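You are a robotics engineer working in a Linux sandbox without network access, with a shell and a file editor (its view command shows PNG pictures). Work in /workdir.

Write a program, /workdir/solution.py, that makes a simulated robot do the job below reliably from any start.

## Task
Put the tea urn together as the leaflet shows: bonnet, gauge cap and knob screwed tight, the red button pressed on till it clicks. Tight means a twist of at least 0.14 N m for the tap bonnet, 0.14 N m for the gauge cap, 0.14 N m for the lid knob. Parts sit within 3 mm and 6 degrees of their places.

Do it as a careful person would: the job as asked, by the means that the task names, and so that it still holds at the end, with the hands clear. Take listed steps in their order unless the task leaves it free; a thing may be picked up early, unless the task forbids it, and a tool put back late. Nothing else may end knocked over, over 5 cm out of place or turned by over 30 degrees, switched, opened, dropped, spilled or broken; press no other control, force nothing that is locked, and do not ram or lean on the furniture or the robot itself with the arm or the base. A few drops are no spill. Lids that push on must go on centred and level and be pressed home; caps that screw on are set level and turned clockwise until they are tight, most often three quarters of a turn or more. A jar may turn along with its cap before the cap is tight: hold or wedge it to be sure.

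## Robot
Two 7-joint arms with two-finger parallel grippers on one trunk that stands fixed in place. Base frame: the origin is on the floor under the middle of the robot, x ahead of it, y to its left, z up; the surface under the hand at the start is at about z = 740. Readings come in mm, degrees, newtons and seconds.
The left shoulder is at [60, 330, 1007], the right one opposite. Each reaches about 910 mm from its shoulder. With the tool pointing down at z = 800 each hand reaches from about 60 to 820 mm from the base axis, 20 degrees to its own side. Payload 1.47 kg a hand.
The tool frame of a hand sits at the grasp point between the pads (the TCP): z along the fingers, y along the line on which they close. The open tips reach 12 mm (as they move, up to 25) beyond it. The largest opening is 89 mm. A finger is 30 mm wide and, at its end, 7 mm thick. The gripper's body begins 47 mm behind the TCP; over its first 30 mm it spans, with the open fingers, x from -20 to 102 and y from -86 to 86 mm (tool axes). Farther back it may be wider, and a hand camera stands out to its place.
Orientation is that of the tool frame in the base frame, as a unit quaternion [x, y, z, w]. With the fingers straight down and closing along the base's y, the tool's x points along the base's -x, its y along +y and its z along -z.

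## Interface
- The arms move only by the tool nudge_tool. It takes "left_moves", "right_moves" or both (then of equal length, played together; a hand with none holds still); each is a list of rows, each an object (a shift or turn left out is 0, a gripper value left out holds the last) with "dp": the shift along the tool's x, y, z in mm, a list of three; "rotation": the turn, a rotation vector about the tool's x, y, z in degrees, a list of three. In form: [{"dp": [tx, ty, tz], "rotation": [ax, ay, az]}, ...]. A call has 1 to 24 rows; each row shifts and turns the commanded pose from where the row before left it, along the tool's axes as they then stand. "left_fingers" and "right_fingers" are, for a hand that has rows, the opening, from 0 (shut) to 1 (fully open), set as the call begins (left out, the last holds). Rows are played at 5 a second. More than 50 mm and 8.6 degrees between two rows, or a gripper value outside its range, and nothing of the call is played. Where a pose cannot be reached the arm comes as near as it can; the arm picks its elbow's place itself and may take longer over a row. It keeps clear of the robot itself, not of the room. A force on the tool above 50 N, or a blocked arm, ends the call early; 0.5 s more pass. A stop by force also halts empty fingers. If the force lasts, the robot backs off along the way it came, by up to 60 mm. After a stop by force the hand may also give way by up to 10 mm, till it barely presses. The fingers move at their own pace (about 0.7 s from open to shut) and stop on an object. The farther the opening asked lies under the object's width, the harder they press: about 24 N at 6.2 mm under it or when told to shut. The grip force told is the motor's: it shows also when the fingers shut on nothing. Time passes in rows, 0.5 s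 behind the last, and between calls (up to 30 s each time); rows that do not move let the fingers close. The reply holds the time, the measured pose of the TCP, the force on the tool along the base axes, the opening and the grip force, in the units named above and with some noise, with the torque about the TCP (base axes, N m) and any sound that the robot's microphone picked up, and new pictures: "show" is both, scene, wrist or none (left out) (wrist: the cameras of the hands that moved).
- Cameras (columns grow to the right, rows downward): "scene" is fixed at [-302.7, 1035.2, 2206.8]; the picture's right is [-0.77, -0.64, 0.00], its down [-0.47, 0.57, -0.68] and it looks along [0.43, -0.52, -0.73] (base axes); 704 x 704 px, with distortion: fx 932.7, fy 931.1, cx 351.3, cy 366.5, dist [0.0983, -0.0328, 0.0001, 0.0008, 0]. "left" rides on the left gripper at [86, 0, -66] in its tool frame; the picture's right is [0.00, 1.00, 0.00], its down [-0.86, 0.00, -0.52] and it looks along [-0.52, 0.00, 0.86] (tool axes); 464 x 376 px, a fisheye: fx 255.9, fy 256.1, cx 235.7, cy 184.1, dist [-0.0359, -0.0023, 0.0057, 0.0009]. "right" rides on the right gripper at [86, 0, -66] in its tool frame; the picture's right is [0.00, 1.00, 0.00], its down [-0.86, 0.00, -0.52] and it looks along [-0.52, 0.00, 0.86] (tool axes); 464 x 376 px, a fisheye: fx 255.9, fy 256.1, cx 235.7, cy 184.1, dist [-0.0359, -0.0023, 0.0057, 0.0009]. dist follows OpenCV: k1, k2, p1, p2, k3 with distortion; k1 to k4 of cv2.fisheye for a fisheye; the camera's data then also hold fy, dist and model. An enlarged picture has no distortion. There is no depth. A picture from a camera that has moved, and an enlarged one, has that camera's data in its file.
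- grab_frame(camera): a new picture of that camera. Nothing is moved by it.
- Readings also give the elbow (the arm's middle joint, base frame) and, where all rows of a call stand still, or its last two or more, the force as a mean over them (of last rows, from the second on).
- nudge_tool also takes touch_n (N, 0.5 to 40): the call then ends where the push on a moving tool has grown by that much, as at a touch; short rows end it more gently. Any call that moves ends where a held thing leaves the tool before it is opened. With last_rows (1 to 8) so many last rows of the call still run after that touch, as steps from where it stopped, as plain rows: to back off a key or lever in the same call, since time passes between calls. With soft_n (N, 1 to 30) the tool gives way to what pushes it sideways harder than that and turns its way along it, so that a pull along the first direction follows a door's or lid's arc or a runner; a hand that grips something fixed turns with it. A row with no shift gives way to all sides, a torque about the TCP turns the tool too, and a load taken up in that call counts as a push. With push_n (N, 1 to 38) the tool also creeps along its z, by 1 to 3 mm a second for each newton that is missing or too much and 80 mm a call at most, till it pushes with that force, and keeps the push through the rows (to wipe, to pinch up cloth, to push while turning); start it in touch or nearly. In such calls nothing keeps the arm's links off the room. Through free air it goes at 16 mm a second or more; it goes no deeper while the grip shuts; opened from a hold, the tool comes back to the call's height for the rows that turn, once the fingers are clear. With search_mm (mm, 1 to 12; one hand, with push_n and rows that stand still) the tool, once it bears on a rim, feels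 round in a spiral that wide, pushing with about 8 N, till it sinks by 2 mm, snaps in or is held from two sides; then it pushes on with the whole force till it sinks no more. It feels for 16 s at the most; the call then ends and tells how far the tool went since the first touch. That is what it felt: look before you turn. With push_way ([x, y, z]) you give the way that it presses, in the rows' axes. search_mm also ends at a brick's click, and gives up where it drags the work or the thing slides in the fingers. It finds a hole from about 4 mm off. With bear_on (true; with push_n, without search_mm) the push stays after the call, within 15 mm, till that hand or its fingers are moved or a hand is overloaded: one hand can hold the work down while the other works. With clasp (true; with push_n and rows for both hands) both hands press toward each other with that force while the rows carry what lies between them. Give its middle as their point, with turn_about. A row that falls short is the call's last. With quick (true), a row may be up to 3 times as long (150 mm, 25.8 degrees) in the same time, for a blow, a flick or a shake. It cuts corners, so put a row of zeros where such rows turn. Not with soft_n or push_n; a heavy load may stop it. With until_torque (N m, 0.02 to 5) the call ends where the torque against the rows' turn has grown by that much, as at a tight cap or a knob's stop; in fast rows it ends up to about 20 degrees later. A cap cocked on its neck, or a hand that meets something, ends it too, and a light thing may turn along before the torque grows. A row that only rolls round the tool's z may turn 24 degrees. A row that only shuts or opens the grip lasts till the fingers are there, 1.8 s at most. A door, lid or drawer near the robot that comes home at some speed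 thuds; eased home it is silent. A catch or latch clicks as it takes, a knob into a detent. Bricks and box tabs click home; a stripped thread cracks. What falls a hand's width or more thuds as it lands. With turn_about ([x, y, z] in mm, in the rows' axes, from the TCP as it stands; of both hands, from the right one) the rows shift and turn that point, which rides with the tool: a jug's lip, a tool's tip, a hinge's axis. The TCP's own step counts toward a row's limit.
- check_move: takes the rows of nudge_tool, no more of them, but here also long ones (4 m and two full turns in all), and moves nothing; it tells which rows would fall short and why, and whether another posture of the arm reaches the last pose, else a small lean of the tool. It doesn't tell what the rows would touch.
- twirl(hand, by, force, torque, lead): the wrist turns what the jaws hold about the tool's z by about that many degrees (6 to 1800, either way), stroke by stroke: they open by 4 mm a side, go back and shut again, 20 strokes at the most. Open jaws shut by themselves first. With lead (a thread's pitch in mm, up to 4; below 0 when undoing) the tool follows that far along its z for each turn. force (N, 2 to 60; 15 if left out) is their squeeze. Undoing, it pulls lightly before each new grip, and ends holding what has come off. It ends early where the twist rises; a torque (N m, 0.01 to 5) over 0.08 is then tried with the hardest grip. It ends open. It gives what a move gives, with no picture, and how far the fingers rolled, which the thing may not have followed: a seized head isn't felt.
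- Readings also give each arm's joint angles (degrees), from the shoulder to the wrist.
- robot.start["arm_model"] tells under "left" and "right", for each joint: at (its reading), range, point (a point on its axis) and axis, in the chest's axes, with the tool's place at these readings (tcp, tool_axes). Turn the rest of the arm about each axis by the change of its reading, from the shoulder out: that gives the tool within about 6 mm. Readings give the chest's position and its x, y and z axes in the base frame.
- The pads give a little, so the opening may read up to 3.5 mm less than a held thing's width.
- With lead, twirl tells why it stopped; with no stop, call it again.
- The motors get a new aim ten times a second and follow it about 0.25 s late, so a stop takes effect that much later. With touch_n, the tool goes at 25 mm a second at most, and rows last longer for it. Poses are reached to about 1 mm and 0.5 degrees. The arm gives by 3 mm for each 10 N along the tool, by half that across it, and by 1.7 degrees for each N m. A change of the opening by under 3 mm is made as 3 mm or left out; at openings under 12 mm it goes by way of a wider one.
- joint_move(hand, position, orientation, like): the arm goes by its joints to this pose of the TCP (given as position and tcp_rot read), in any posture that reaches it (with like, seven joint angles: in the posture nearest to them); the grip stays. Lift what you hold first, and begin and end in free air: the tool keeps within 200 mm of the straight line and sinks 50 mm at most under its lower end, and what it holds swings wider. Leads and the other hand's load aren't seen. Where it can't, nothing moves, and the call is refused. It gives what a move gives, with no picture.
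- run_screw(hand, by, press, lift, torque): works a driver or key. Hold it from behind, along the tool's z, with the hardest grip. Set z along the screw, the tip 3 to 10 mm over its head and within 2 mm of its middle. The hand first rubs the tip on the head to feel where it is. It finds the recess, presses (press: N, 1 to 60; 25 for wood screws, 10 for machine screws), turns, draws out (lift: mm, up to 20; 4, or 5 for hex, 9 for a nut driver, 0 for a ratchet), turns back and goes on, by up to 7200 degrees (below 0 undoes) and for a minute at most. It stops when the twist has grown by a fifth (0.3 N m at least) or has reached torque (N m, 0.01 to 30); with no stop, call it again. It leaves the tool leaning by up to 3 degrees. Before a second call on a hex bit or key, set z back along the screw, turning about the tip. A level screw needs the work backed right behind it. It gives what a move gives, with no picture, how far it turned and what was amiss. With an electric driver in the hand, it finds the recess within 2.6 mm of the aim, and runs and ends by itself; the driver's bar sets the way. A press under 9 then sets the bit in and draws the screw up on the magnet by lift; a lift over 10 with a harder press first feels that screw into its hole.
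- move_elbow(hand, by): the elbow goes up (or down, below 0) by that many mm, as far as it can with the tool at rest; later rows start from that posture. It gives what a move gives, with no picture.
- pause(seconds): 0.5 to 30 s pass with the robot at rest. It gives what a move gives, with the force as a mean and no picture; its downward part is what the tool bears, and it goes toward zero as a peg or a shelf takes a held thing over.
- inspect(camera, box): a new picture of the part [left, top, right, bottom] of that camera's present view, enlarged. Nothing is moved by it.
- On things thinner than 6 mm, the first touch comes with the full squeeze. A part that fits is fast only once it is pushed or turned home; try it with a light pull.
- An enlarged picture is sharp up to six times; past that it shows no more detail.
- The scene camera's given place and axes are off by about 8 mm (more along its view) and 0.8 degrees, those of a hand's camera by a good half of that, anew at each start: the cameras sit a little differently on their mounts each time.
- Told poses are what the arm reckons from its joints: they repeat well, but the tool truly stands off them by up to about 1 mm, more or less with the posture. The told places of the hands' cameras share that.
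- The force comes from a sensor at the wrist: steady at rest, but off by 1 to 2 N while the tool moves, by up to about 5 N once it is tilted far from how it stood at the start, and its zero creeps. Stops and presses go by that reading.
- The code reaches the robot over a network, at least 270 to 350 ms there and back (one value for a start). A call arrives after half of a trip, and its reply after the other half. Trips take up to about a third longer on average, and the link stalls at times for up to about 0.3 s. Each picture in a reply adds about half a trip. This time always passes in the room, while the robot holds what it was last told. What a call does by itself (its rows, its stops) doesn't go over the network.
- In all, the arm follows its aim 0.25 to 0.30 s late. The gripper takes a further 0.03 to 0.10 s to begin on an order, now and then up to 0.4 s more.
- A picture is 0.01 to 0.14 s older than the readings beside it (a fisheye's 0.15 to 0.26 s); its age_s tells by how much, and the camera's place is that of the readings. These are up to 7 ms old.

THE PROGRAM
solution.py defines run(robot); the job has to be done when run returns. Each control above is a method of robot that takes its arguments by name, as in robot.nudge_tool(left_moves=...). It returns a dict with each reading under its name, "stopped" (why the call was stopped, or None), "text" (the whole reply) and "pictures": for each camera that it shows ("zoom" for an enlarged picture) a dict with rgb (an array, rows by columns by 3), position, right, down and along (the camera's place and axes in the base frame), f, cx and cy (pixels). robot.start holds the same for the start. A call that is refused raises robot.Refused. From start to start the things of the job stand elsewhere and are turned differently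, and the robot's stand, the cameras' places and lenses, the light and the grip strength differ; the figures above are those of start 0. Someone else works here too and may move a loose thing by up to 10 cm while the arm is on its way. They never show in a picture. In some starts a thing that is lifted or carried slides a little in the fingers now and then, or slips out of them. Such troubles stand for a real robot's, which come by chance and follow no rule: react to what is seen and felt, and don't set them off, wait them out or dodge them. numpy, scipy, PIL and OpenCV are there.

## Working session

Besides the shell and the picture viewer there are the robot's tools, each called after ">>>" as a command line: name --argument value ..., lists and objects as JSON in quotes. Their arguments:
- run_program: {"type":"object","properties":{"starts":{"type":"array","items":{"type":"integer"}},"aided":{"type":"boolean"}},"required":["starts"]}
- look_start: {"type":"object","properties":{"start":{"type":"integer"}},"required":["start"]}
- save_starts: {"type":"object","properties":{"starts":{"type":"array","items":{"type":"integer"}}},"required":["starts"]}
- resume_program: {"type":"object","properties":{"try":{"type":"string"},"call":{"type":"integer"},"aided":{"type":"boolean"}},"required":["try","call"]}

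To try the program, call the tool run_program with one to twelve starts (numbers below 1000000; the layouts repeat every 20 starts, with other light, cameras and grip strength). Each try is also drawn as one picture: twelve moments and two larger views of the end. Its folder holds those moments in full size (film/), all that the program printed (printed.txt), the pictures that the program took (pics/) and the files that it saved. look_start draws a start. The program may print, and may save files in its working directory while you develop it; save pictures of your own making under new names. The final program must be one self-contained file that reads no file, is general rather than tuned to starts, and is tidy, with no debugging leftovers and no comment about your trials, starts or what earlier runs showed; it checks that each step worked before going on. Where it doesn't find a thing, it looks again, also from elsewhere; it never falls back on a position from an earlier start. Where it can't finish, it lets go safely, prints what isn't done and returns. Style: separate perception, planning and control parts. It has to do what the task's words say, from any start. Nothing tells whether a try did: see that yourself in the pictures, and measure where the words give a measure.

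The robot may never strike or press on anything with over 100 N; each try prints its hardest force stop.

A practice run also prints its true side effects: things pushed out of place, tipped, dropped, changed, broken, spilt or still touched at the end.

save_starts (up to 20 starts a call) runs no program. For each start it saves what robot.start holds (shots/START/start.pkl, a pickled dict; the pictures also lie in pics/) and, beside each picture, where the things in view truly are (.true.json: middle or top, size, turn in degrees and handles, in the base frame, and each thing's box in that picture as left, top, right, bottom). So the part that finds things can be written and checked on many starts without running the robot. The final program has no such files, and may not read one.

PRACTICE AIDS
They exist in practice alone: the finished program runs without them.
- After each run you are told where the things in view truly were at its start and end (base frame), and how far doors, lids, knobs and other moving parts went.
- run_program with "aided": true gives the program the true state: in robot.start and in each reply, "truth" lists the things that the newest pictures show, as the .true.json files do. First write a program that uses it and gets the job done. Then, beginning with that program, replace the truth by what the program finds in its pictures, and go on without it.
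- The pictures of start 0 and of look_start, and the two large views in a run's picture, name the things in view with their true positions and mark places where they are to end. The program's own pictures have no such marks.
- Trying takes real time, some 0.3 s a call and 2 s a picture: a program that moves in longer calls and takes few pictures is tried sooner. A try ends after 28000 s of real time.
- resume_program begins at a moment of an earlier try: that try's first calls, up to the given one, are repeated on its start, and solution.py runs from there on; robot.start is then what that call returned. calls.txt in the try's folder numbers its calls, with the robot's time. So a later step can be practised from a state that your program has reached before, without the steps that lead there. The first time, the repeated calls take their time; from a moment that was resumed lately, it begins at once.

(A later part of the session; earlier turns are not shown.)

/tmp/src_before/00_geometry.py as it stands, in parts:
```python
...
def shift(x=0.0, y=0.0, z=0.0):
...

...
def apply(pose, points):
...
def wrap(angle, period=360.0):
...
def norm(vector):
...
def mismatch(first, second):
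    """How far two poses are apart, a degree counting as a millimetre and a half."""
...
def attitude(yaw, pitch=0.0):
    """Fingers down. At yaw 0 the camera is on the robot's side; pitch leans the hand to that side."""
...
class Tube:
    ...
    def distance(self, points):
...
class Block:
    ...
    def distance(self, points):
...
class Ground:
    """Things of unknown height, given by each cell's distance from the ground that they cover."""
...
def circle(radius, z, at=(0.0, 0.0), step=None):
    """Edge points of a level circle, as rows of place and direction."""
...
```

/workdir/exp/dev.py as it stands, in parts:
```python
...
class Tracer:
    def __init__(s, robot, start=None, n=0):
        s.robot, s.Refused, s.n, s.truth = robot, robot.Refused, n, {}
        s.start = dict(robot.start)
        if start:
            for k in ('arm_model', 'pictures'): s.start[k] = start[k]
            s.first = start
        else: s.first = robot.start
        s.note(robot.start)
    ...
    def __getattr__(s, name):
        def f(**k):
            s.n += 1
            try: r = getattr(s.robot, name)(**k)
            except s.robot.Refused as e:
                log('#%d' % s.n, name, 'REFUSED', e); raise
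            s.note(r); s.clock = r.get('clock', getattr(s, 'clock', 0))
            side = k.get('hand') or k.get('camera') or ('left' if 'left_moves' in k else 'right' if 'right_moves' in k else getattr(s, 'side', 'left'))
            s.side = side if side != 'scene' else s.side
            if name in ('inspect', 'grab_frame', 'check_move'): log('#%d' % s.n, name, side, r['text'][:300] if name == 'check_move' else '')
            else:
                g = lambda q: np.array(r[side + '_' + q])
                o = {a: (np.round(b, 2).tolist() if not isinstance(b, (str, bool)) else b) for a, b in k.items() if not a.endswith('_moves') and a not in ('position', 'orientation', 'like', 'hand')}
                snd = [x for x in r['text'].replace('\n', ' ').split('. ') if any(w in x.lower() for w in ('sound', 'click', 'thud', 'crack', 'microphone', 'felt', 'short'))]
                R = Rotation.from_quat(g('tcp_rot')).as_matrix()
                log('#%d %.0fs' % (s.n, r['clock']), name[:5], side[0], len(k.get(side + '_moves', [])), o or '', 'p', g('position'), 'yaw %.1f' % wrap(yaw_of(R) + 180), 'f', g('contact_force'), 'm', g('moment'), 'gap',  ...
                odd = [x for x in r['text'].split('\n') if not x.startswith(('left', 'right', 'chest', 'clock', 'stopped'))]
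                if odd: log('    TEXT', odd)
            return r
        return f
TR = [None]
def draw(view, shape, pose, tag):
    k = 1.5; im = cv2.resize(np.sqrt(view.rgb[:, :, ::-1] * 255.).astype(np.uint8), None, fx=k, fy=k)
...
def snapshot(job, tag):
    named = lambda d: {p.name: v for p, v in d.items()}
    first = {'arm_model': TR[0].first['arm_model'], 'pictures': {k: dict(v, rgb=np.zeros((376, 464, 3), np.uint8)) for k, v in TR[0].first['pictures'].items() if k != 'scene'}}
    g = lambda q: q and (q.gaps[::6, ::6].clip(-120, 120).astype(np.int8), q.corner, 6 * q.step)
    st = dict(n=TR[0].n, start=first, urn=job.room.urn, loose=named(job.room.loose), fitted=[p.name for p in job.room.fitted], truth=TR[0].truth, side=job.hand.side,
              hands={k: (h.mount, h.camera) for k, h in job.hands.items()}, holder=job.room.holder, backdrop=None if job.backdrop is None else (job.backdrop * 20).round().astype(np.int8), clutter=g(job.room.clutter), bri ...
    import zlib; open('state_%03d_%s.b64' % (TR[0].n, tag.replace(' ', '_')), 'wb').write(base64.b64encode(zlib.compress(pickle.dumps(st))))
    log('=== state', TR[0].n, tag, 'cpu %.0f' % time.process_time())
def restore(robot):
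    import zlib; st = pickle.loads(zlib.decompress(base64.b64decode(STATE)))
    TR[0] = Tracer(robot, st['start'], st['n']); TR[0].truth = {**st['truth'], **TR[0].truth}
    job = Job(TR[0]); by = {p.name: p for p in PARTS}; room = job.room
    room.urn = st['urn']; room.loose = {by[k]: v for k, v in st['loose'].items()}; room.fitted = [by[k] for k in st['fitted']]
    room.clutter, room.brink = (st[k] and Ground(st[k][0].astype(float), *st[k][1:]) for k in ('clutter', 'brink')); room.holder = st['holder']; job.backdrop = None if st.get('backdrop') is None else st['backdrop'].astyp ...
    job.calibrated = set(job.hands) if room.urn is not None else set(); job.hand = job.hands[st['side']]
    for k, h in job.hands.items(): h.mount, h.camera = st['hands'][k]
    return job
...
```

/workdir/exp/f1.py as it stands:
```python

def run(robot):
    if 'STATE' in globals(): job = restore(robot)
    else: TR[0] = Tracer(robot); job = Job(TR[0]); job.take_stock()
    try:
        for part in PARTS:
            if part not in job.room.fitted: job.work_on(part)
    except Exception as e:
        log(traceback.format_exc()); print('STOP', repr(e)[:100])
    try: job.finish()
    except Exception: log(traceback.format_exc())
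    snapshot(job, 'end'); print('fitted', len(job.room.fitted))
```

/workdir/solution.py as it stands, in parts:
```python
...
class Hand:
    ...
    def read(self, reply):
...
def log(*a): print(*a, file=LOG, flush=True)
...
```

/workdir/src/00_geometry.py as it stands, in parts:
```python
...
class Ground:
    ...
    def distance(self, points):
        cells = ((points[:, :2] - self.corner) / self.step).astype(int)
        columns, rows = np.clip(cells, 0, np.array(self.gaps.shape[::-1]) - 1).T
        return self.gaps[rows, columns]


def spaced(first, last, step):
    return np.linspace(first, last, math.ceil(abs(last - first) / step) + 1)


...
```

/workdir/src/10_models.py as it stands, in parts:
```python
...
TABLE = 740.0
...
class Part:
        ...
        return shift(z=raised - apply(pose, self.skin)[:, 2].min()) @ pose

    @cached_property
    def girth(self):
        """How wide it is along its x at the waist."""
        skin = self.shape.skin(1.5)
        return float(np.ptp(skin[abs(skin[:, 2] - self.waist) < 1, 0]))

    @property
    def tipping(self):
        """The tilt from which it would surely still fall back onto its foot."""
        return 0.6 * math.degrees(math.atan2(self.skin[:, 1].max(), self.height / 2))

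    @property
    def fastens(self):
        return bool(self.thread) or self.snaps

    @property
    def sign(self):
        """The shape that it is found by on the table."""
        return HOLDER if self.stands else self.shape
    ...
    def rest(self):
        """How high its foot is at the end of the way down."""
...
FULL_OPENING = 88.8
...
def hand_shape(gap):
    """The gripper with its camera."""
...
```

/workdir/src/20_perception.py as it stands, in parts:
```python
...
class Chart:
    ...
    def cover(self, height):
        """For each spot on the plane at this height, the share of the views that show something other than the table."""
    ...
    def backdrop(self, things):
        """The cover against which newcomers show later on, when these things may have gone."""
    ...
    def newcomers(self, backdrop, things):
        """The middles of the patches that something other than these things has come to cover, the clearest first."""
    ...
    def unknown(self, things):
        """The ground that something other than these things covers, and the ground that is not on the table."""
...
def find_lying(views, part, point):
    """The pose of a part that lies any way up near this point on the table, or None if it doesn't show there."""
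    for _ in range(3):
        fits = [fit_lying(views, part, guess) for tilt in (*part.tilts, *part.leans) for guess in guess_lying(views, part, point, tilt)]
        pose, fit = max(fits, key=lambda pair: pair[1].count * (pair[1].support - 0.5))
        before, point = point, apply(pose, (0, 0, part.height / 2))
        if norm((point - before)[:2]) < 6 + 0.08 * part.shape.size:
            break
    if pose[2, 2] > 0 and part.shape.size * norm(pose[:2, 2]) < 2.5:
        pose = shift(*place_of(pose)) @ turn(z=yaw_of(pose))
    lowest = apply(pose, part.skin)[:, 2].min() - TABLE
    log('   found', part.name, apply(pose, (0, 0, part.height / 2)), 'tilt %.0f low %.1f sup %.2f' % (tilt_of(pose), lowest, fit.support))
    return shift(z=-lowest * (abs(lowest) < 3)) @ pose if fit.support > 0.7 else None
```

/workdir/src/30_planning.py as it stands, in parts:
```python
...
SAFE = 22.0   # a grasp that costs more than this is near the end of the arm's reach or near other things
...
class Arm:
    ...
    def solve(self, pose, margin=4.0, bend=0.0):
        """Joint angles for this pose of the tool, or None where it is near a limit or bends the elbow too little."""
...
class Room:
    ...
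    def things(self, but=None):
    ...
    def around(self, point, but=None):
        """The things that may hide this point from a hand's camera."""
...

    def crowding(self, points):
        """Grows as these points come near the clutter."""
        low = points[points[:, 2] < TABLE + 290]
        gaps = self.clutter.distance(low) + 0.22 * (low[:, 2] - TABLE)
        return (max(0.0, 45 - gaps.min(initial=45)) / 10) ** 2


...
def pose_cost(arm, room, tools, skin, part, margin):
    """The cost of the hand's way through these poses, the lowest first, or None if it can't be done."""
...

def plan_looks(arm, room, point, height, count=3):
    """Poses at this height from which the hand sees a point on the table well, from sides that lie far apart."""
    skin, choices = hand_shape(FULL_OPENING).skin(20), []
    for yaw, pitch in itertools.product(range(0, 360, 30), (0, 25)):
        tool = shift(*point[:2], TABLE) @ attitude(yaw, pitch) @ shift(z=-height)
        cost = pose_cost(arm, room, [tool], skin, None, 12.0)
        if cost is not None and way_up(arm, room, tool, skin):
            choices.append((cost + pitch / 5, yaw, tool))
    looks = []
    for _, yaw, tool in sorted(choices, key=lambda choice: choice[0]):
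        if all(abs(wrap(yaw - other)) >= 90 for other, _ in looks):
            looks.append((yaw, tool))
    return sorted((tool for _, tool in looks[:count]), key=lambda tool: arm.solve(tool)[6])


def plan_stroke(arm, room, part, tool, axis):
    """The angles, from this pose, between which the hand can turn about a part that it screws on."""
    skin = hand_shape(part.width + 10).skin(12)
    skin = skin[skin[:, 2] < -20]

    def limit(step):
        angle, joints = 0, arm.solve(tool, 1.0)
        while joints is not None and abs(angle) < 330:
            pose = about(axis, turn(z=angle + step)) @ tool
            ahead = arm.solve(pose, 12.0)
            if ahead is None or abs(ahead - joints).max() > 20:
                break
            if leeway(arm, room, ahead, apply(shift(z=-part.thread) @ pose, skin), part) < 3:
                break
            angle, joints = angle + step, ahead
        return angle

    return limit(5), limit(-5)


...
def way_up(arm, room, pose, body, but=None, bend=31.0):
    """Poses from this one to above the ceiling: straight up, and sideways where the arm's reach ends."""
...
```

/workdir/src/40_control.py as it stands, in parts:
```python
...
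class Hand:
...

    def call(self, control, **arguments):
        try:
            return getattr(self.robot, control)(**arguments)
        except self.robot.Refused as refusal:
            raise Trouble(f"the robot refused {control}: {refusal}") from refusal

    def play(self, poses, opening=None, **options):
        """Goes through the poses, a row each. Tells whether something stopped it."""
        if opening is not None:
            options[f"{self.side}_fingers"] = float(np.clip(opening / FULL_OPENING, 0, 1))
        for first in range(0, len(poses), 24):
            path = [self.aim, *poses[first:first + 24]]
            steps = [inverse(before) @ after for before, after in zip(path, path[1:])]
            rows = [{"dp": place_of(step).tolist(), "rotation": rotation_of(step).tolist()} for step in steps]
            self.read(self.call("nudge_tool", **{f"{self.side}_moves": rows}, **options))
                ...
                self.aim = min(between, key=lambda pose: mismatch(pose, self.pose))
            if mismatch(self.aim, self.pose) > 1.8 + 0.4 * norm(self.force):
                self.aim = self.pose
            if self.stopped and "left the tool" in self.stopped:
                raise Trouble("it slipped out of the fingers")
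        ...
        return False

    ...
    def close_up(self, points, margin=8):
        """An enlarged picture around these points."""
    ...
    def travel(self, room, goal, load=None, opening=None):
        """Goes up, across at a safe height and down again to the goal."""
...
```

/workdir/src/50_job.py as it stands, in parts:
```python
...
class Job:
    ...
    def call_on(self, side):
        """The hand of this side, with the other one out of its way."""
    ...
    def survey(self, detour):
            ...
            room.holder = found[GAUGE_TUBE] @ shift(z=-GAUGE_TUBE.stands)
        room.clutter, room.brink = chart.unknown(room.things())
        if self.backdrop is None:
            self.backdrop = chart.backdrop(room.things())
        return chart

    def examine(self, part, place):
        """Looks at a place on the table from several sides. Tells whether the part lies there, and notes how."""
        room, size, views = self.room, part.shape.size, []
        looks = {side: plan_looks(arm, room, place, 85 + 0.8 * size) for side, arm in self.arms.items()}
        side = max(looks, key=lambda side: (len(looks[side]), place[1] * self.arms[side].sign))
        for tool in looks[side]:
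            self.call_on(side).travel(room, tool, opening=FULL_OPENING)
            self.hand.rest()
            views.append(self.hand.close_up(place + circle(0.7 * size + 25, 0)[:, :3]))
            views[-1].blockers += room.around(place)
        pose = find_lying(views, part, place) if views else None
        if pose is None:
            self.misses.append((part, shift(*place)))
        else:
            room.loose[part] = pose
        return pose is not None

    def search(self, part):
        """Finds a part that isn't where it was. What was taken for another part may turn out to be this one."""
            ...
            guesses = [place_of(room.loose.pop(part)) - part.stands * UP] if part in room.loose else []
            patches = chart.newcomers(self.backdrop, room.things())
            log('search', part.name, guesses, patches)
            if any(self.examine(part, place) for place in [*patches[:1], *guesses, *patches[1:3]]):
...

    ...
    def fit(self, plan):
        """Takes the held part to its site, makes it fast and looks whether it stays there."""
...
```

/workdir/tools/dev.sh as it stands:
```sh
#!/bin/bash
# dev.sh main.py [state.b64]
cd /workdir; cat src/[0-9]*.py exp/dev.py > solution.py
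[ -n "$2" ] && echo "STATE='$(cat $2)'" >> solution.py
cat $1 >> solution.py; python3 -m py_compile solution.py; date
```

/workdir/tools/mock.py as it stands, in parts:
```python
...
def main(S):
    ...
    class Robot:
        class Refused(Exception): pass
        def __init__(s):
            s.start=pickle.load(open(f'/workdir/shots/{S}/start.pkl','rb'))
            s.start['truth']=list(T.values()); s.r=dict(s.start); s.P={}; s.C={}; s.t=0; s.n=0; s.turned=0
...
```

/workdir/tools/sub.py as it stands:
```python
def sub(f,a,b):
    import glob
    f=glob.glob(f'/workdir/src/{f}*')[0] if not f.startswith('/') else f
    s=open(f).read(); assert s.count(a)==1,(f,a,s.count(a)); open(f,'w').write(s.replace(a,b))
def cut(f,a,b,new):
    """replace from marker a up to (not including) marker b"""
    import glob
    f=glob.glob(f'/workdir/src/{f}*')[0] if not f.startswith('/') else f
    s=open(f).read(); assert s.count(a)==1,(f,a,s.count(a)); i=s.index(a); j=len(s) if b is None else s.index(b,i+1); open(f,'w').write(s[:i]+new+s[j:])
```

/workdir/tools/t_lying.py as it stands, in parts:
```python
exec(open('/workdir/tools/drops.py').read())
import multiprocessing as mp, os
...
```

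```bash
cd /workdir; cp -r src src_old6; cat > /tmp/e1.py <<'EOF'
import sys; sys.path.insert(0,'/workdir/tools')
from sub import *
sub('00','''        return self.gaps[rows, columns]
''','''        return self.gaps[rows, columns]

    def shared_with(self, other):
        """The ground that both cover."""
        return self if other is None else replace(self, gaps=np.maximum(self.gaps, other.gaps))
''')
sub('40','''            if mismatch(self.aim, self.pose) > 1.8 + 0.4 * norm(self.force):
                self.aim = self.pose
''','''            elif self.falls_short:
                self.rest()
            if self.falls_short:
                self.aim = self.pose
''')
sub('40','''    def call(self, control, **arguments):''','''    @property
    def falls_short(self):
        return mismatch(self.aim, self.pose) > 1.8 + 0.4 * norm(self.force)

    def call(self, control, **arguments):''')
sub('50','''        room.clutter, room.brink = chart.unknown(room.things())
        if self.backdrop is None:
            self.backdrop = chart.backdrop(room.things())
        return chart
''','''        clutter, room.brink = chart.unknown(room.things())
        room.clutter = clutter.shared_with(room.clutter)
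        if self.backdrop is None:
            self.backdrop = chart.backdrop(room.things())
        return chart
''')
cut('50','    def examine(self','    def search(self','''    def examine(self, part, place):
        """Looks at a place on the table from several sides. Tells whether the part lies there, and notes how."""
        room, size, views = self.room, part.shape.size, []
        side, looks = plan_looks(self.arms, room, place, 85 + 0.8 * size)
        for tool in looks:
            self.call_on(side).travel(room, tool, opening=FULL_OPENING)
            self.hand.rest()
            views.append(self.hand.close_up(place + circle(0.7 * size + 25, 0)[:, :3]))
            views[-1].blockers += room.around(place)
        pose = find_lying(views, part, place) if views else None
        if pose is None:
            self.misses.append((part, shift(*place)))
        else:
            room.loose[part] = pose
        return pose is not None

''')
sub('50','''            patches = chart.newcomers(self.backdrop, room.things())
''','''            patches = [place for place in chart.newcomers(self.backdrop, room.things()) if room.is_open(place)]
''')
sub('50','''                room.clutter, room.brink = chart.unknown(room.things())
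                return
''','''                return
''')
sub('30','''    def crowding(self, points):''','''    def is_open(self, point):
        """Whether this point is on the table and clear of the clutter."""
        return min(self.clutter.distance(point[None]), self.brink.distance(point[None]) + 10) > 0

    def crowding(self, points):''')
cut('30','def plan_looks(','def plan_stroke(','''def looks_from(arm, room, point, height):
    """Up to three poses at this height from which the hand sees a point on the table well, from sides that lie far apart."""
    skin, choices, looks = hand_shape(FULL_OPENING).skin(20), [], {}
    for yaw, pitch in itertools.product(range(0, 360, 30), (0, 25)):
        tool = shift(*point[:2], TABLE) @ attitude(yaw, pitch) @ shift(z=-height)
        cost = pose_cost(arm, room, [tool], skin, None, 12.0)
        if cost is not None and cost < 1.5 * SAFE and room.crowding(apply(tool, skin)) < 2 and way_up(arm, room, tool, skin):
            choices.append((cost + pitch / 5, yaw, tool))
    for _, yaw, tool in sorted(choices, key=lambda choice: choice[0]):
        if len(looks) < 3 and all(abs(wrap(yaw - other)) >= 90 for other in looks):
            looks[yaw] = tool
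    return sorted(looks.values(), key=lambda tool: arm.solve(tool)[6])


def plan_looks(arms, room, point, height):
    """The hand that sees a point on the table from the most sides, and its poses: higher up where there is too little room."""
    choices = [(side, looks_from(arm, room, point, height + rise)) for rise in (0, 70) for side, arm in
               sorted(arms.items(), key=lambda pair: -point[1] * pair[1].sign) if point[1] * arm.sign > -120]
    return next((choice for choice in choices if len(choice[1]) > 1), max(choices, key=lambda choice: len(choice[1])))


''')
sub('/workdir/exp/dev.py',"g = lambda q: q and (q.gaps[::6, ::6].clip(-120, 120).astype(np.int8), q.corner, 6 * q.step)","g = lambda q: q and (q.gaps[::4, ::4].clip(-120, 120).astype(np.int8), q.corner, 4 * q.step)")
sub('/workdir/exp/dev.py',"Ground(st[k][0].astype(float), *st[k][1:])","Ground(cv2.resize(st[k][0].astype(np.float32), None, fx=4, fy=4), st[k][1], st[k][2] / 4)")
EOF
python3 /tmp/e1.py; cat /tmp/bash_jobs.1000/3b222dc0d009/stdout
```

```text
(no output)
```

```bash
cd /workdir; cat > tools/final.py <<'EOF'
"""builds the final solution.py (no log lines, no dev wrapper)"""
import glob, re, py_compile, subprocess, time
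text=''.join(open(f).read() for f in sorted(glob.glob('/workdir/src/[0-9]*.py')))
text=''.join(l for l in text.splitlines(True) if not l.lstrip().startswith('log('))
assert not re.search(r'(?<![.\w])log\(',text)
open('/workdir/solution.py','w').write(text); py_compile.compile('/workdir/solution.py',doraise=True)
print(len(text.splitlines()),'lines, longest',max(map(len,text.splitlines())),time.strftime('%H:%M'))
EOF
python3 tools/final.py; python3 -m pyflakes solution.py 2>&1 | head; cat tools/mockall.sh; sleep 120; cat /tmp/bash_jobs.1000/3b222dc0d009/stdout
```

```text
2154 lines, longest 139 19:22
python3.13: No module named pyflakes
cd /workdir; python3 tools/mock.py 0 1 2 3 4 5 6 7 8 9 > /tmp/o1 2>&1 & python3 tools/mock.py 10 11 12 13 14 15 16 17 18 19 > /tmp/o2 2>&1; wait; cat /tmp/o1 /tmp/o2 | grep -v "^fitted 15" | uniq -c | cut -c1-200
```

```bash
sleep 420; cat /tmp/bash_jobs.1000/3b222dc0d009/stdout; ps aux | grep t_lying | head -3
```

```text
BAD 30/11 drip grid n3 true t43 z773 | tilt 143 low -1.9 sup 0.61 d [ 16.4  -2.4 -18.6] 45.6s
BAD 31/10 drip grid n2 true t180 z759 | tilt 178 low -0.4 sup 0.68 d [ 8.9  2.3 -5.3] 15.1s
BAD 25/7 lid knob n3 true t159 z757 | tilt 85 low 0.1 sup 0.67 d [1.4 0.5 1.9] 7.7s
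BAD 23/2 red tap button n3 true t180 z747 | tilt 179 low 1.0 sup 0.85 d [-1.7 -1.6  1.3] 6.0s
drip grid [0.9, 0.9, 0.91, 0.93, 0.93, 0.95]
drip pan [0.95, 0.97, 0.97, 0.98, 0.98, 0.99, 0.99, 0.99, 0.99, 0.99, 1.0]
gauge cap [0.95, 0.96, 0.96, 0.97, 0.97, 0.99, 0.99, 0.99, 0.99, 0.99, 1.0, 1.0]
gauge tube [0.86, 0.9, 0.9, 0.93, 0.95, 0.98, 0.99, 0.99, 0.99, 0.99, 1.0, 1.0]
lid knob [0.88, 0.93, 0.96, 0.97, 0.97, 0.98, 0.98, 0.98, 0.98, 0.99]
pump stem [0.84, 0.86, 0.87, 0.89, 0.91, 0.93, 0.95, 0.96, 0.96, 0.98, 0.98]
red tap button [0.87, 0.91, 0.96, 0.99, 0.99, 0.99, 1.0, 1.0, 1.0]
tap bonnet [0.95, 0.95, 0.96, 0.96, 0.96, 0.96, 0.97, 0.98, 0.98, 0.99]
tap plunger [0.97, 0.97, 0.97, 0.98, 0.99, 0.99, 0.99, 1.0, 1.0, 1.0, 1.0]
tap spring [0.76, 0.81, 0.81, 0.82, 0.83, 0.83, 0.85, 0.85, 0.86, 0.87, 0.88, 0.9]
agent      884  0.0  0.0   4320  2620 ?        S    19:31   0:00 grep t_lying
```

```bash
cd /workdir; cat > /tmp/e1.py <<'EOF'
import sys; sys.path.insert(0,'/workdir/tools')
from sub import *
sub('20','''        if norm((point - before)[:2]) < 6 + 0.08 * part.shape.size:
''','''        if norm((point - before)[:2]) < (6 + 0.08 * part.shape.size if fit.support > 0.85 else 2):
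''')
sub('20','''pose if fit.support > 0.7 else None''','''pose if fit.support > 0.75 and lowest > -3.5 else None''')
sub('/workdir/exp/dev.py',"            s.n += 1\n","            s.n += 1\n            if getattr(s, 'clock', 0) > DEADLINE[0]: DEADLINE[0] = 1e9; raise RuntimeError('clock')\n")
sub('/workdir/exp/dev.py',"TR = [None]\n","TR = [None]; DEADLINE = [1900]\n")
sub('/workdir/exp/dev.py',"s.robot, s.Refused, s.n, s.truth = robot, robot.Refused, n, {}","s.robot, s.Refused, s.n, s.truth, s.clock = robot, robot.Refused, n, {}, 0")
sub('/workdir/tools/mock.py',"        def __init__(s):\n            s.start=pickle","        def __init__(s):\n            s.start=pickle")
EOF
python3 /tmp/e1.py; tools/dev.sh exp/f1.py; bash tools/mockall.sh
```

```text
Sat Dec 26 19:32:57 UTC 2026
      1 mock 0 done 911 s, 531 calls, cpu 22
      1 UNREACHABLE right [ 467.1 -322.7 1130. ] None
      1 mock 1 done 955 s, 571 calls, cpu 24
      1 mock 2 done 845 s, 503 calls, cpu 16
      1 mock 3 done 952 s, 560 calls, cpu 20
      1 UNREACHABLE right [ 412.4 -339.3 1130. ] None
      1 mock 4 done 838 s, 484 calls, cpu 13
      1 mock 5 done 842 s, 490 calls, cpu 13
      1 mock 6 done 863 s, 507 calls, cpu 14
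      1 mock 7 done 877 s, 499 calls, cpu 14
      1 mock 8 done 827 s, 476 calls, cpu 19
      1 mock 9 done 913 s, 527 calls, cpu 16
      1 mock 10 done 870 s, 523 calls, cpu 14
      1 mock 11 done 940 s, 553 calls, cpu 15
      1 mock 12 done 814 s, 472 calls, cpu 13
      1 mock 13 done 912 s, 531 calls, cpu 24
      1 mock 14 done 965 s, 583 calls, cpu 26
      1 mock 15 done 969 s, 587 calls, cpu 26
      1 mock 16 done 847 s, 498 calls, cpu 15
      1 mock 17 done 866 s, 514 calls, cpu 17
      1 mock 18 done 918 s, 521 calls, cpu 16
      1 mock 19 done 882 s, 513 calls, cpu 16
```

>>> run_program --starts '[40,41,42,43,44,45,46,47,48,49,50,51]'

```text
start 40: the program ran to its end; ended at 1270 s after 589 calls; force stops 0; side effects: none; picture: runs/023_start40/film.png
truly, at the start (base frame, mm): drip pan middle [683.0, 403.0, 750.0], turned 112.0 degrees; drip grid middle [343.0, 351.0, 753.0], turned -9.0 degrees; tap plunger middle [479.0, 464.0, 763.0], turned -73.0 degrees; tap spring middle [573.0, -245.0, 746.0], turned 177.0 degrees; gauge tube middle [693.0, -327.0, 822.0], turned -84.0 degrees; pump stem middle [431.0, 354.0, 801.0], turned -149.0 degrees; leaf basket middle [645.0, 268.0, 762.0], turned 28.0 degrees; white filter disc middle [344.0, 230.0, 756.0], turned 2.0 degrees; water spreader middle [485.0, 243.0, 748.0], turned -90.0 degrees; sealing ring middle [425.0, -421.0, 745.0], turned -96.0 degrees; urn lid middle [413.0, -193.0, 759.0], turned -15.0 degrees; tap bonnet middle [302.0, -5.0, 748.0], turned 59.0 degrees; red tap button middle [712.0, 115.0, 747.0], turned 51.0 degrees; gauge cap middle [747.0, -434.0, 754.0], turned -143.0 degrees; lid knob middle [603.0, -192.0, 751.0], turned -129.0 degrees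; tea urn middle [510.0, 32.0, 868.0], turned -90.0 degrees
truly, at the end (base frame, mm): drip pan middle [421.0, 50.0, 756.0], turned 90.0 degrees; drip grid middle [421.0, 50.0, 763.0], turned 90.0 degrees; water spreader middle [561.0, 49.0, 958.0], turned -96.0 degrees; urn lid middle [561.0, 50.0, 1002.0], turned 12.0 degrees; gauge cap middle [560.0, -60.0, 1002.0], turned -129.0 degrees; lid knob middle [561.0, 50.0, 1023.0], turned -96.0 degrees; empty tier middle [485.0, -610.0, 765.0], turned -90.0 degrees
gauge cap: the gauge cap is not where it was seen
fitted 15

start 41: the program ran to its end; ended at 1179 s after 572 calls; force stops 0; side effects: none; picture: runs/023_start41/film.png
truly, at the start (base frame, mm): drip pan middle [708.0, 409.0, 750.0], turned -175.0 degrees; drip grid middle [528.0, 411.0, 753.0], turned 29.0 degrees; tap plunger middle [419.0, 355.0, 763.0], turned -136.0 degrees; tap spring middle [695.0, -381.0, 746.0], turned 123.0 degrees; gauge tube middle [821.0, -487.0, 822.0], turned -72.0 degrees; pump stem middle [696.0, 209.0, 801.0], turned 16.0 degrees; leaf basket middle [578.0, 107.0, 762.0], turned 89.0 degrees; white filter disc middle [579.0, 292.0, 756.0], turned 165.0 degrees; water spreader middle [418.0, 168.0, 748.0], turned 88.0 degrees; sealing ring middle [461.0, -520.0, 745.0], turned 73.0 degrees; urn lid middle [504.0, -319.0, 759.0], turned -178.0 degrees; tap bonnet middle [629.0, -296.0, 748.0], turned 48.0 degrees; red tap button middle [362.0, -262.0, 747.0], turned 75.0 degrees; gauge cap middle [650.0, -536.0, 754.0], turned 151.0 degrees; lid knob middle [386.0, -201.0, 751.0], turned 89.0 degrees; tea urn middle [560.0, -68.0, 868.0], turned -90.0 degrees
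truly, at the end (base frame, mm): drip pan middle [471.0, -49.0, 756.0], turned -90.0 degrees; drip grid middle [471.0, -50.0, 763.0], turned -90.0 degrees; tap plunger middle [679.0, 901.0, 747.0], turned -4.0 degrees; tap spring middle [695.0, -381.0, 746.0], turned 123.0 degrees; gauge tube middle [821.0, -487.0, 822.0], turned -72.0 degrees; pump stem middle [696.0, 209.0, 801.0], turned 16.0 degrees; leaf basket middle [578.0, 107.0, 762.0], turned 89.0 degrees; white filter disc middle [579.0, 292.0, 756.0], turned 165.0 degrees; water spreader middle [418.0, 167.0, 748.0], turned 88.0 degrees; sealing ring middle [461.0, -520.0, 745.0], turned 73.0 degrees; urn lid middle [504.0, -319.0, 759.0], turned -178.0 degrees; tap bonnet middle [629.0, -296.0, 748.0], turned 48.0 degrees; red tap button middle [362.0, -262.0, 747.0], turned 75.0 degrees; gauge cap middle [650.0, -536.0, 754.0], turned 151.0 degrees; lid knob middle [386.0, -201.0, 751.0], turned 89.0 degrees
drip pan: the left arm was stopped: stopped (left hand): the held thing left the tool; the commanded pose is now the measured one
tap plunger: the left arm was stopped: stopped (left hand): the held thing left the tool; the commanded pose is now the measured one
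tap plunger: the left arm was stopped: stopped (left hand): the held thing left the tool; the commanded pose is now the measured one
STOP Impasse('the tap plunger is not to be seen on the table')
fitted 2

start 42: the program ran to its end; ended at 1094 s after 499 calls; force stops 0; side effects: none; picture: runs/023_start42/film.png
truly, at the start (base frame, mm): drip pan middle [607.0, 538.0, 750.0], turned 130.0 degrees; drip grid middle [403.0, 474.0, 753.0], turned -46.0 degrees; tap plunger middle [397.0, 183.0, 763.0], turned -159.0 degrees; tap spring middle [642.0, -375.0, 746.0], turned -115.0 degrees; gauge tube middle [598.0, -318.0, 822.0], turned -91.0 degrees; pump stem middle [680.0, 417.0, 801.0], turned -99.0 degrees; leaf basket middle [641.0, 238.0, 762.0], turned -178.0 degrees; white filter disc middle [560.0, 406.0, 756.0], turned -48.0 degrees; water spreader middle [502.0, 247.0, 748.0], turned -78.0 degrees; sealing ring middle [431.0, -402.0, 745.0], turned -30.0 degrees; urn lid middle [514.0, -180.0, 759.0], turned -83.0 degrees; tap bonnet middle [382.0, -213.0, 748.0], turned -21.0 degrees; red tap button middle [323.0, -167.0, 747.0], turned 167.0 degrees; gauge cap middle [708.0, -460.0, 754.0], turned -164.0 degrees; lid knob middle [643.0, -116.0, 751.0], turned -158.0 degrees; tea urn middle [510.0, 32.0, 868.0], turned -90.0 degrees
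truly, at the end (base frame, mm): drip pan middle [420.0, 50.0, 756.0], turned 90.0 degrees; drip grid middle [420.0, 51.0, 763.0], turned 90.0 degrees; water spreader middle [561.0, 50.0, 958.0], turned -83.0 degrees; urn lid middle [559.0, 50.0, 1002.0], turned -78.0 degrees; tap bonnet middle [419.0, 49.0, 884.0], turned 140.0 degrees; red tap button middle [420.0, 50.0, 906.0], turned -53.0 degrees; gauge cap middle [560.0, -60.0, 1002.0], turned -154.0 degrees; lid knob middle [559.0, 50.0, 1023.0], turned -144.0 degrees; empty tier middle [485.0, -610.0, 765.0], turned -90.0 degrees
fitted 15

start 43: the program ran to its end; ended at 1453 s after 646 calls; force stops 0; side effects: none; picture: runs/023_start43/film.png
truly, at the start (base frame, mm): drip pan middle [376.0, 411.0, 750.0], turned 70.0 degrees; drip grid middle [365.0, 41.0, 753.0], turned -93.0 degrees; tap plunger middle [467.0, 24.0, 763.0], turned 117.0 degrees; tap spring middle [749.0, -278.0, 746.0], turned 109.0 degrees; gauge tube middle [676.0, -486.0, 822.0], turned -102.0 degrees; pump stem middle [703.0, -201.0, 801.0], turned -23.0 degrees; leaf basket middle [613.0, 71.0, 762.0], turned -94.0 degrees; white filter disc middle [415.0, 253.0, 756.0], turned 86.0 degrees; water spreader middle [566.0, 247.0, 748.0], turned 71.0 degrees; sealing ring middle [449.0, -558.0, 745.0], turned -92.0 degrees; urn lid middle [475.0, -340.0, 759.0], turned -86.0 degrees; tap bonnet middle [352.0, -345.0, 748.0], turned 128.0 degrees; red tap button middle [630.0, -415.0, 747.0], turned 96.0 degrees; gauge cap middle [674.0, -333.0, 754.0], turned 124.0 degrees; lid knob middle [734.0, -609.0, 751.0], turned -111.0 degrees; tea urn middle [510.0, -118.0, 868.0], turned -90.0 degrees
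truly, at the end (base frame, mm): drip pan middle [421.0, -101.0, 756.0], turned -90.0 degrees; drip grid middle [421.0, -100.0, 763.0], turned -90.0 degrees; gauge tube middle [559.0, -211.0, 933.0], turned -79.0 degrees; water spreader middle [560.0, -101.0, 958.0], turned 46.0 degrees; urn lid middle [560.0, -102.0, 1002.0], turned -79.0 degrees; tap bonnet middle [420.0, -101.0, 884.0], turned -51.0 degrees; red tap button middle [420.0, -100.0, 906.0], turned -78.0 degrees; gauge cap middle [559.0, -211.0, 1002.0], turned 148.0 degrees; lid knob middle [560.0, -102.0, 1023.0], turned 158.0 degrees; red tin lid middle [495.0, 689.0, 746.0], turned -90.0 degrees
drip pan: the fingers don't hold the drip pan: they stand at 0.0 mm
drip pan: the drip pan is not where it was seen
fitted 15

start 44: the program ran to its end; ended at 1165 s after 519 calls; force stops 0; side effects: none; picture: runs/023_start44/film.png
truly, at the start (base frame, mm): drip pan middle [535.0, 420.0, 750.0], turned -94.0 degrees; drip grid middle [535.0, 511.0, 753.0], turned -51.0 degrees; tap plunger middle [245.0, 148.0, 763.0], turned -160.0 degrees; tap spring middle [508.0, -418.0, 746.0], turned 137.0 degrees; gauge tube middle [564.0, -474.0, 822.0], turned -94.0 degrees; pump stem middle [606.0, 285.0, 801.0], turned 154.0 degrees; leaf basket middle [525.0, 175.0, 762.0], turned -90.0 degrees; white filter disc middle [390.0, 423.0, 756.0], turned 134.0 degrees; water spreader middle [337.0, 193.0, 748.0], turned -82.0 degrees; sealing ring middle [335.0, -485.0, 745.0], turned -96.0 degrees; urn lid middle [420.0, -282.0, 759.0], turned -93.0 degrees; tap bonnet middle [246.0, -288.0, 748.0], turned -18.0 degrees; red tap button middle [542.0, -295.0, 747.0], turned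 149.0 degrees; gauge cap middle [667.0, -303.0, 754.0], turned -156.0 degrees; lid knob middle [591.0, -177.0, 751.0], turned -97.0 degrees; tea urn middle [410.0, -18.0, 868.0], turned -90.0 degrees
truly, at the end (base frame, mm): drip pan middle [321.0, 0.0, 756.0], turned -90.0 degrees; drip grid middle [321.0, 1.0, 763.0], turned 90.0 degrees; gauge tube middle [460.0, -110.0, 933.0], turned -54.0 degrees; water spreader middle [461.0, 0.0, 958.0], turned -92.0 degrees; urn lid middle [461.0, 1.0, 1002.0], turned -56.0 degrees; lid knob middle [461.0, 1.0, 1023.0], turned -71.0 degrees; empty tier middle [385.0, -660.0, 765.0], turned -90.0 degrees; green chutney pot middle [483.0, -565.0, 753.0], turned -90.0 degrees; red pickle pot middle [557.0, -565.0, 753.0], turned -90.0 degrees; tube holder middle [564.0, -474.0, 757.0], turned -94.0 degrees
red tap button: the red tap button doesn't sit in the fingers as it was taken
red tap button: the red tap button doesn't sit in the fingers as it was taken
fitted 15

start 45: the program ran to its end; ended at 1182 s after 529 calls; force stops 0; side effects: none; picture: runs/023_start45/film.png
truly, at the start (base frame, mm): drip pan middle [553.0, 449.0, 750.0], turned -17.0 degrees; drip grid middle [448.0, 489.0, 753.0], turned -117.0 degrees; tap plunger middle [602.0, 306.0, 763.0], turned 150.0 degrees; tap spring middle [241.0, -64.0, 746.0], turned 102.0 degrees; gauge tube middle [556.0, -339.0, 822.0], turned -117.0 degrees; pump stem middle [439.0, 375.0, 801.0], turned -138.0 degrees; leaf basket middle [533.0, 212.0, 762.0], turned -95.0 degrees; white filter disc middle [295.0, 397.0, 756.0], turned 35.0 degrees; water spreader middle [372.0, 218.0, 748.0], turned -85.0 degrees; sealing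 ring middle [294.0, -419.0, 745.0], turned 92.0 degrees; urn lid middle [353.0, -211.0, 759.0], turned -68.0 degrees; tap bonnet middle [722.0, -72.0, 748.0], turned 29.0 degrees; red tap button middle [607.0, 106.0, 747.0], turned -15.0 degrees; gauge cap middle [479.0, -371.0, 754.0], turned -128.0 degrees; lid knob middle [428.0, -429.0, 751.0], turned 5.0 degrees; tea urn middle [410.0, 32.0, 868.0], turned -90.0 degrees
truly, at the end (base frame, mm): drip pan middle [321.0, 49.0, 756.0], turned 90.0 degrees; drip grid middle [321.0, 49.0, 763.0], turned 90.0 degrees; water spreader middle [461.0, 51.0, 958.0], turned -110.0 degrees; urn lid middle [460.0, 50.0, 1002.0], turned -60.0 degrees; tap bonnet middle [320.0, 50.0, 884.0], turned -58.0 degrees; red tap button middle [320.0, 49.0, 906.0], turned 176.0 degrees; lid knob middle [460.0, 50.0, 1023.0], turned 50.0 degrees; empty tier middle [385.0, -610.0, 765.0], turned -90.0 degrees; green chutney pot middle [483.0, -515.0, 753.0], turned -90.0 degrees; red pickle pot middle [557.0, -515.0, 753.0], turned -90.0 degrees; chapati tier middle [390.0, -775.0, 765.0], turned -90.0 degrees; curry tier middle [540.0, -635.0, 765.0], turned -90.0 degrees
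fitted 15

start 46: the program ran to its end; ended at 1127 s after 510 calls; force stops 0; side effects: none; picture: runs/023_start46/film.png
truly, at the start (base frame, mm): drip pan middle [561.0, 425.0, 750.0], turned 25.0 degrees; drip grid middle [448.0, 396.0, 753.0], turned -86.0 degrees; tap plunger middle [497.0, 225.0, 763.0], turned 141.0 degrees; gauge tube middle [718.0, -414.0, 822.0], turned -66.0 degrees; pump stem middle [590.0, 277.0, 801.0], turned -35.0 degrees; leaf basket middle [572.0, 119.0, 762.0], turned -88.0 degrees; white filter disc middle [352.0, 276.0, 756.0], turned -63.0 degrees; water spreader middle [421.0, 129.0, 748.0], turned -91.0 degrees; sealing ring middle [452.0, -497.0, 745.0], turned 90.0 degrees; urn lid middle [458.0, -306.0, 759.0], turned -79.0 degrees; tap bonnet middle [284.0, -169.0, 748.0], turned 143.0 degrees; red tap button middle [614.0, -373.0, 747.0], turned 162.0 degrees; gauge cap middle [325.0, -345.0, 754.0], turned 176.0 degrees; lid knob middle [630.0, -500.0, 751.0], turned 107.0 degrees; tea urn middle [460.0, -68.0, 868.0], turned -90.0 degrees
truly, at the end (base frame, mm): drip pan middle [372.0, -54.0, 756.0], turned 90.0 degrees; drip grid middle [372.0, -54.0, 763.0], turned 90.0 degrees; gauge tube middle [512.0, -163.0, 933.0], turned -39.0 degrees; water spreader middle [512.0, -54.0, 958.0], turned -100.0 degrees; urn lid middle [511.0, -54.0, 1002.0], turned -40.0 degrees; tap bonnet middle [371.0, -55.0, 884.0], turned -69.0 degrees; red tap button middle [371.0, -54.0, 906.0], turned -43.0 degrees; gauge cap middle [512.0, -163.0, 1002.0], turned -161.0 degrees; lid knob middle [511.0, -54.0, 1023.0], turned 163.0 degrees; empty tier middle [435.0, -710.0, 765.0], turned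 -90.0 degrees; green chutney pot middle [533.0, -615.0, 753.0], turned -90.0 degrees; red tin lid middle [445.0, 739.0, 746.0], turned -90.0 degrees
fitted 15

start 47: the program ran to its end; ended at 1345 s after 598 calls; force stops 0; side effects: none; picture: runs/023_start47/film.png
truly, at the start (base frame, mm): drip pan middle [315.0, 408.0, 750.0], turned 162.0 degrees; drip grid middle [313.0, 253.0, 753.0], turned -5.0 degrees; tap plunger middle [228.0, 104.0, 763.0], turned -159.0 degrees; tap spring middle [201.0, -162.0, 746.0], turned 90.0 degrees; gauge tube middle [673.0, -446.0, 822.0], turned -84.0 degrees; pump stem middle [544.0, 324.0, 801.0], turned -176.0 degrees; leaf basket middle [671.0, -103.0, 762.0], turned -13.0 degrees; white filter disc middle [417.0, 321.0, 756.0], turned -90.0 degrees; water spreader middle [456.0, 132.0, 748.0], turned 23.0 degrees; sealing ring middle [325.0, -507.0, 745.0], turned 169.0 degrees; urn lid middle [340.0, -290.0, 759.0], turned -98.0 degrees; tap bonnet middle [286.0, 80.0, 748.0], turned 136.0 degrees; red tap button middle [588.0, -230.0, 747.0], turned -7.0 degrees; gauge cap middle [541.0, -209.0, 754.0], turned -114.0 degrees; lid knob middle [550.0, -321.0, 751.0], turned 72.0 degrees; tea urn middle [410.0, -68.0, 868.0], turned -90.0 degrees
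truly, at the end (base frame, mm): drip pan middle [321.0, -48.0, 756.0], turned -90.0 degrees; drip grid middle [321.0, -48.0, 763.0], turned -90.0 degrees; water spreader middle [460.0, -50.0, 958.0], turned 12.0 degrees; urn lid middle [459.0, -48.0, 1002.0], turned -78.0 degrees; tap bonnet middle [320.0, -49.0, 884.0], turned 80.0 degrees; red tap button middle [320.0, -49.0, 906.0], turned 178.0 degrees; lid knob middle [459.0, -48.0, 1023.0], turned 114.0 degrees; empty tier middle [385.0, -710.0, 765.0], turned -90.0 degrees; green chutney pot middle [483.0, -615.0, 753.0], turned -90.0 degrees; red tin lid middle [395.0, 739.0, 746.0], turned -90.0 degrees
white filter disc: the left arm was stopped: stopped (left hand): the held thing left the tool; the commanded pose is now the measured one
lid knob: the lid knob has slid in the fingers
fitted 15

start 48: the program did not end by itself; ended at 102 s after 69 calls; force stops 0; side effects: none; picture: runs/023_start48/film.png
truly, at the start (base frame, mm): drip pan middle [614.0, 453.0, 750.0], turned 1.0 degrees; drip grid middle [412.0, 581.0, 753.0], turned -108.0 degrees; tap plunger middle [268.0, 227.0, 763.0], turned 0.0 degrees; tap spring middle [227.0, 35.0, 746.0], turned -55.0 degrees; gauge tube middle [564.0, -198.0, 822.0], turned -82.0 degrees; pump stem middle [607.0, 48.0, 801.0], turned -16.0 degrees; leaf basket middle [411.0, 263.0, 762.0], turned -84.0 degrees; white filter disc middle [325.0, 430.0, 756.0], turned -143.0 degrees; water spreader middle [504.0, 410.0, 748.0], turned 81.0 degrees; sealing ring middle [301.0, -370.0, 745.0], turned 5.0 degrees; urn lid middle [366.0, -140.0, 759.0], turned -85.0 degrees; tap bonnet middle [487.0, -114.0, 748.0], turned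 93.0 degrees; red tap button middle [246.0, -147.0, 747.0], turned 138.0 degrees; gauge cap middle [632.0, -356.0, 754.0], turned -77.0 degrees; lid knob middle [508.0, -341.0, 751.0], turned -108.0 degrees; tea urn middle [410.0, 82.0, 868.0], turned -90.0 degrees
truly, at the end (base frame, mm): drip pan middle [614.0, 453.0, 750.0], turned 1.0 degrees; drip grid middle [412.0, 581.0, 753.0], turned -108.0 degrees; tap plunger middle [268.0, 227.0, 763.0], turned 0.0 degrees; tap spring middle [227.0, 35.0, 746.0], turned -55.0 degrees; gauge tube middle [564.0, -198.0, 822.0], turned -82.0 degrees; pump stem middle [607.0, 48.0, 801.0], turned -16.0 degrees; leaf basket middle [411.0, 263.0, 762.0], turned -84.0 degrees; white filter disc middle [325.0, 430.0, 756.0], turned -143.0 degrees; water spreader middle [504.0, 410.0, 748.0], turned 81.0 degrees; sealing ring middle [301.0, -370.0, 745.0], turned 5.0 degrees; urn lid middle [366.0, -140.0, 759.0], turned -85.0 degrees; tap bonnet middle [487.0, -114.0, 748.0], turned 93.0 degrees; red tap button middle [246.0, -147.0, 747.0], turned 138.0 degrees; gauge cap middle [632.0, -356.0, 754.0], turned -77.0 degrees; lid knob middle [508.0, -341.0, 751.0], turned -108.0 degrees; tea urn middle [410.0, 82.0, 868.0], turned -90.0 degrees

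start 49: the program ran to its end; ended at 1230 s after 575 calls; force stops 0; side effects: none; picture: runs/023_start49/film.png
truly, at the start (base frame, mm): drip pan middle [566.0, 450.0, 750.0], turned -86.0 degrees; drip grid middle [256.0, 266.0, 753.0], turned 160.0 degrees; tap plunger middle [275.0, 176.0, 763.0], turned -60.0 degrees; tap spring middle [518.0, -217.0, 746.0], turned 147.0 degrees; gauge tube middle [581.0, -417.0, 822.0], turned -98.0 degrees; pump stem middle [369.0, 497.0, 801.0], turned -99.0 degrees; leaf basket middle [589.0, 234.0, 762.0], turned -94.0 degrees; white filter disc middle [437.0, 345.0, 756.0], turned 154.0 degrees; water spreader middle [399.0, 176.0, 748.0], turned -94.0 degrees; sealing ring middle [339.0, -479.0, 745.0], turned -10.0 degrees; urn lid middle [365.0, -243.0, 759.0], turned -62.0 degrees; tap bonnet middle [236.0, 117.0, 748.0], turned 74.0 degrees; red tap button middle [643.0, -32.0, 747.0], turned 64.0 degrees; gauge cap middle [630.0, -495.0, 754.0], turned 140.0 degrees; lid knob middle [697.0, -222.0, 751.0], turned -154.0 degrees; tea urn middle [410.0, -18.0, 868.0], turned -90.0 degrees
truly, at the end (base frame, mm): drip pan middle [320.0, 1.0, 756.0], turned -90.0 degrees; drip grid middle [320.0, 2.0, 763.0], turned -90.0 degrees; gauge tube middle [459.0, -110.0, 933.0], turned -73.0 degrees; water spreader middle [460.0, -1.0, 958.0], turned -104.0 degrees; urn lid middle [459.0, 0.0, 1002.0], turned -34.0 degrees; tap bonnet middle [319.0, 0.0, 884.0], turned -53.0 degrees; red tap button middle [320.0, 1.0, 906.0], turned -125.0 degrees; gauge cap middle [459.0, -110.0, 1002.0], turned -176.0 degrees; lid knob middle [459.0, 0.0, 1023.0], turned -120.0 degrees; empty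 tier middle [385.0, -660.0, 765.0], turned -90.0 degrees; green chutney pot middle [483.0, -565.0, 753.0], turned -90.0 degrees; red pickle pot middle [557.0, -565.0, 753.0], turned -90.0 degrees
red tap button: the red tap button doesn't sit in the fingers as it was taken
fitted 15

start 50: the program ran to its end; ended at 1290 s after 608 calls; force stops 0; side effects: none; picture: runs/023_start50/film.png
truly, at the start (base frame, mm): drip pan middle [532.0, 567.0, 750.0], turned 132.0 degrees; drip grid middle [389.0, 539.0, 753.0], turned 89.0 degrees; tap plunger middle [359.0, 458.0, 763.0], turned -97.0 degrees; tap spring middle [636.0, 74.0, 746.0], turned 123.0 degrees; gauge tube middle [648.0, -274.0, 822.0], turned -95.0 degrees; pump stem middle [612.0, 426.0, 801.0], turned -84.0 degrees; leaf basket middle [573.0, 284.0, 762.0], turned 7.0 degrees; white filter disc middle [265.0, 358.0, 756.0], turned 156.0 degrees; water spreader middle [410.0, 314.0, 748.0], turned -89.0 degrees; sealing ring middle [345.0, -372.0, 745.0], turned -88.0 degrees; urn lid middle [377.0, -142.0, 759.0], turned -80.0 degrees; tap bonnet middle [232.0, 113.0, 748.0], turned 138.0 degrees; red tap button middle [514.0, -271.0, 747.0], turned -27.0 degrees; gauge cap middle [670.0, -143.0, 754.0], turned 170.0 degrees; lid knob middle [703.0, -347.0, 751.0], turned -149.0 degrees; tea urn middle [410.0, 82.0, 868.0], turned -90.0 degrees
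truly, at the end (base frame, mm): drip pan middle [321.0, 99.0, 756.0], turned -90.0 degrees; drip grid middle [321.0, 99.0, 763.0], turned -90.0 degrees; gauge tube middle [460.0, -9.0, 933.0], turned -64.0 degrees; water spreader middle [460.0, 99.0, 958.0], turned -109.0 degrees; sealing ring middle [461.0, 99.0, 978.0], turned -77.0 degrees; urn lid middle [462.0, 101.0, 1002.0], turned -71.0 degrees; tap bonnet middle [320.0, 100.0, 884.0], turned 4.0 degrees; red tap button middle [320.0, 100.0, 906.0], turned 124.0 degrees; gauge cap middle [461.0, -10.0, 1002.0], turned -160.0 degrees; lid knob middle [462.0, 101.0, 1023.0], turned -71.0 degrees; empty tier middle [385.0, -560.0, 765.0], turned -90.0 degrees; green chutney pot middle [483.0, -465.0, 753.0], turned -90.0 degrees; chapati tier middle [390.0, -725.0, 765.0], turned -90.0 degrees; curry tier middle [540.0, -585.0, 765.0], turned -90.0 degrees
red tap button: the fingers don't hold the red tap button: they stand at 0.0 mm
red tap button: the red tap button is not where it was seen
fitted 15

start 51: the program ran to its end; ended at 1297 s after 602 calls; force stops 0; side effects: none; picture: runs/023_start51/film.png
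truly, at the start (base frame, mm): drip pan middle [650.0, 348.0, 750.0], turned 56.0 degrees; drip grid middle [495.0, 234.0, 753.0], turned -164.0 degrees; tap plunger middle [638.0, -132.0, 763.0], turned -17.0 degrees; tap spring middle [524.0, -494.0, 746.0], turned 39.0 degrees; gauge tube middle [608.0, -481.0, 822.0], turned -91.0 degrees; pump stem middle [507.0, 413.0, 801.0], turned 178.0 degrees; leaf basket middle [633.0, 186.0, 762.0], turned -163.0 degrees; white filter disc middle [323.0, 307.0, 756.0], turned 176.0 degrees; water spreader middle [458.0, 119.0, 748.0], turned -90.0 degrees; sealing ring middle [378.0, -516.0, 745.0], turned 45.0 degrees; urn lid middle [481.0, -279.0, 759.0], turned -95.0 degrees; tap bonnet middle [359.0, -239.0, 748.0], turned -173.0 degrees; red tap button middle [662.0, -328.0, 747.0], turned 44.0 degrees; gauge cap middle [655.0, -219.0, 754.0], turned 87.0 degrees; lid knob middle [741.0, -403.0, 751.0], turned -42.0 degrees; tea urn middle [460.0, -68.0, 868.0], turned -90.0 degrees
truly, at the end (base frame, mm): drip pan middle [371.0, -50.0, 756.0], turned -90.0 degrees; drip grid middle [371.0, -50.0, 763.0], turned -90.0 degrees; gauge tube middle [511.0, -160.0, 933.0], turned -55.0 degrees; water spreader middle [510.0, -51.0, 958.0], turned -100.0 degrees; urn lid middle [511.0, -49.0, 1002.0], turned -73.0 degrees; tap bonnet middle [370.0, -51.0, 884.0], turned 6.0 degrees; red tap button middle [370.0, -50.0, 906.0], turned -148.0 degrees; gauge cap middle [511.0, -160.0, 1002.0], turned 98.0 degrees; lid knob middle [511.0, -49.0, 1023.0], turned -6.0 degrees; empty tier middle [435.0, -710.0, 765.0], turned -90.0 degrees; green chutney pot middle [533.0, -615.0, 753.0], turned -90.0 degrees; red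 tin lid middle [445.0, 739.0, 746.0], turned -90.0 degrees
fitted 15
```

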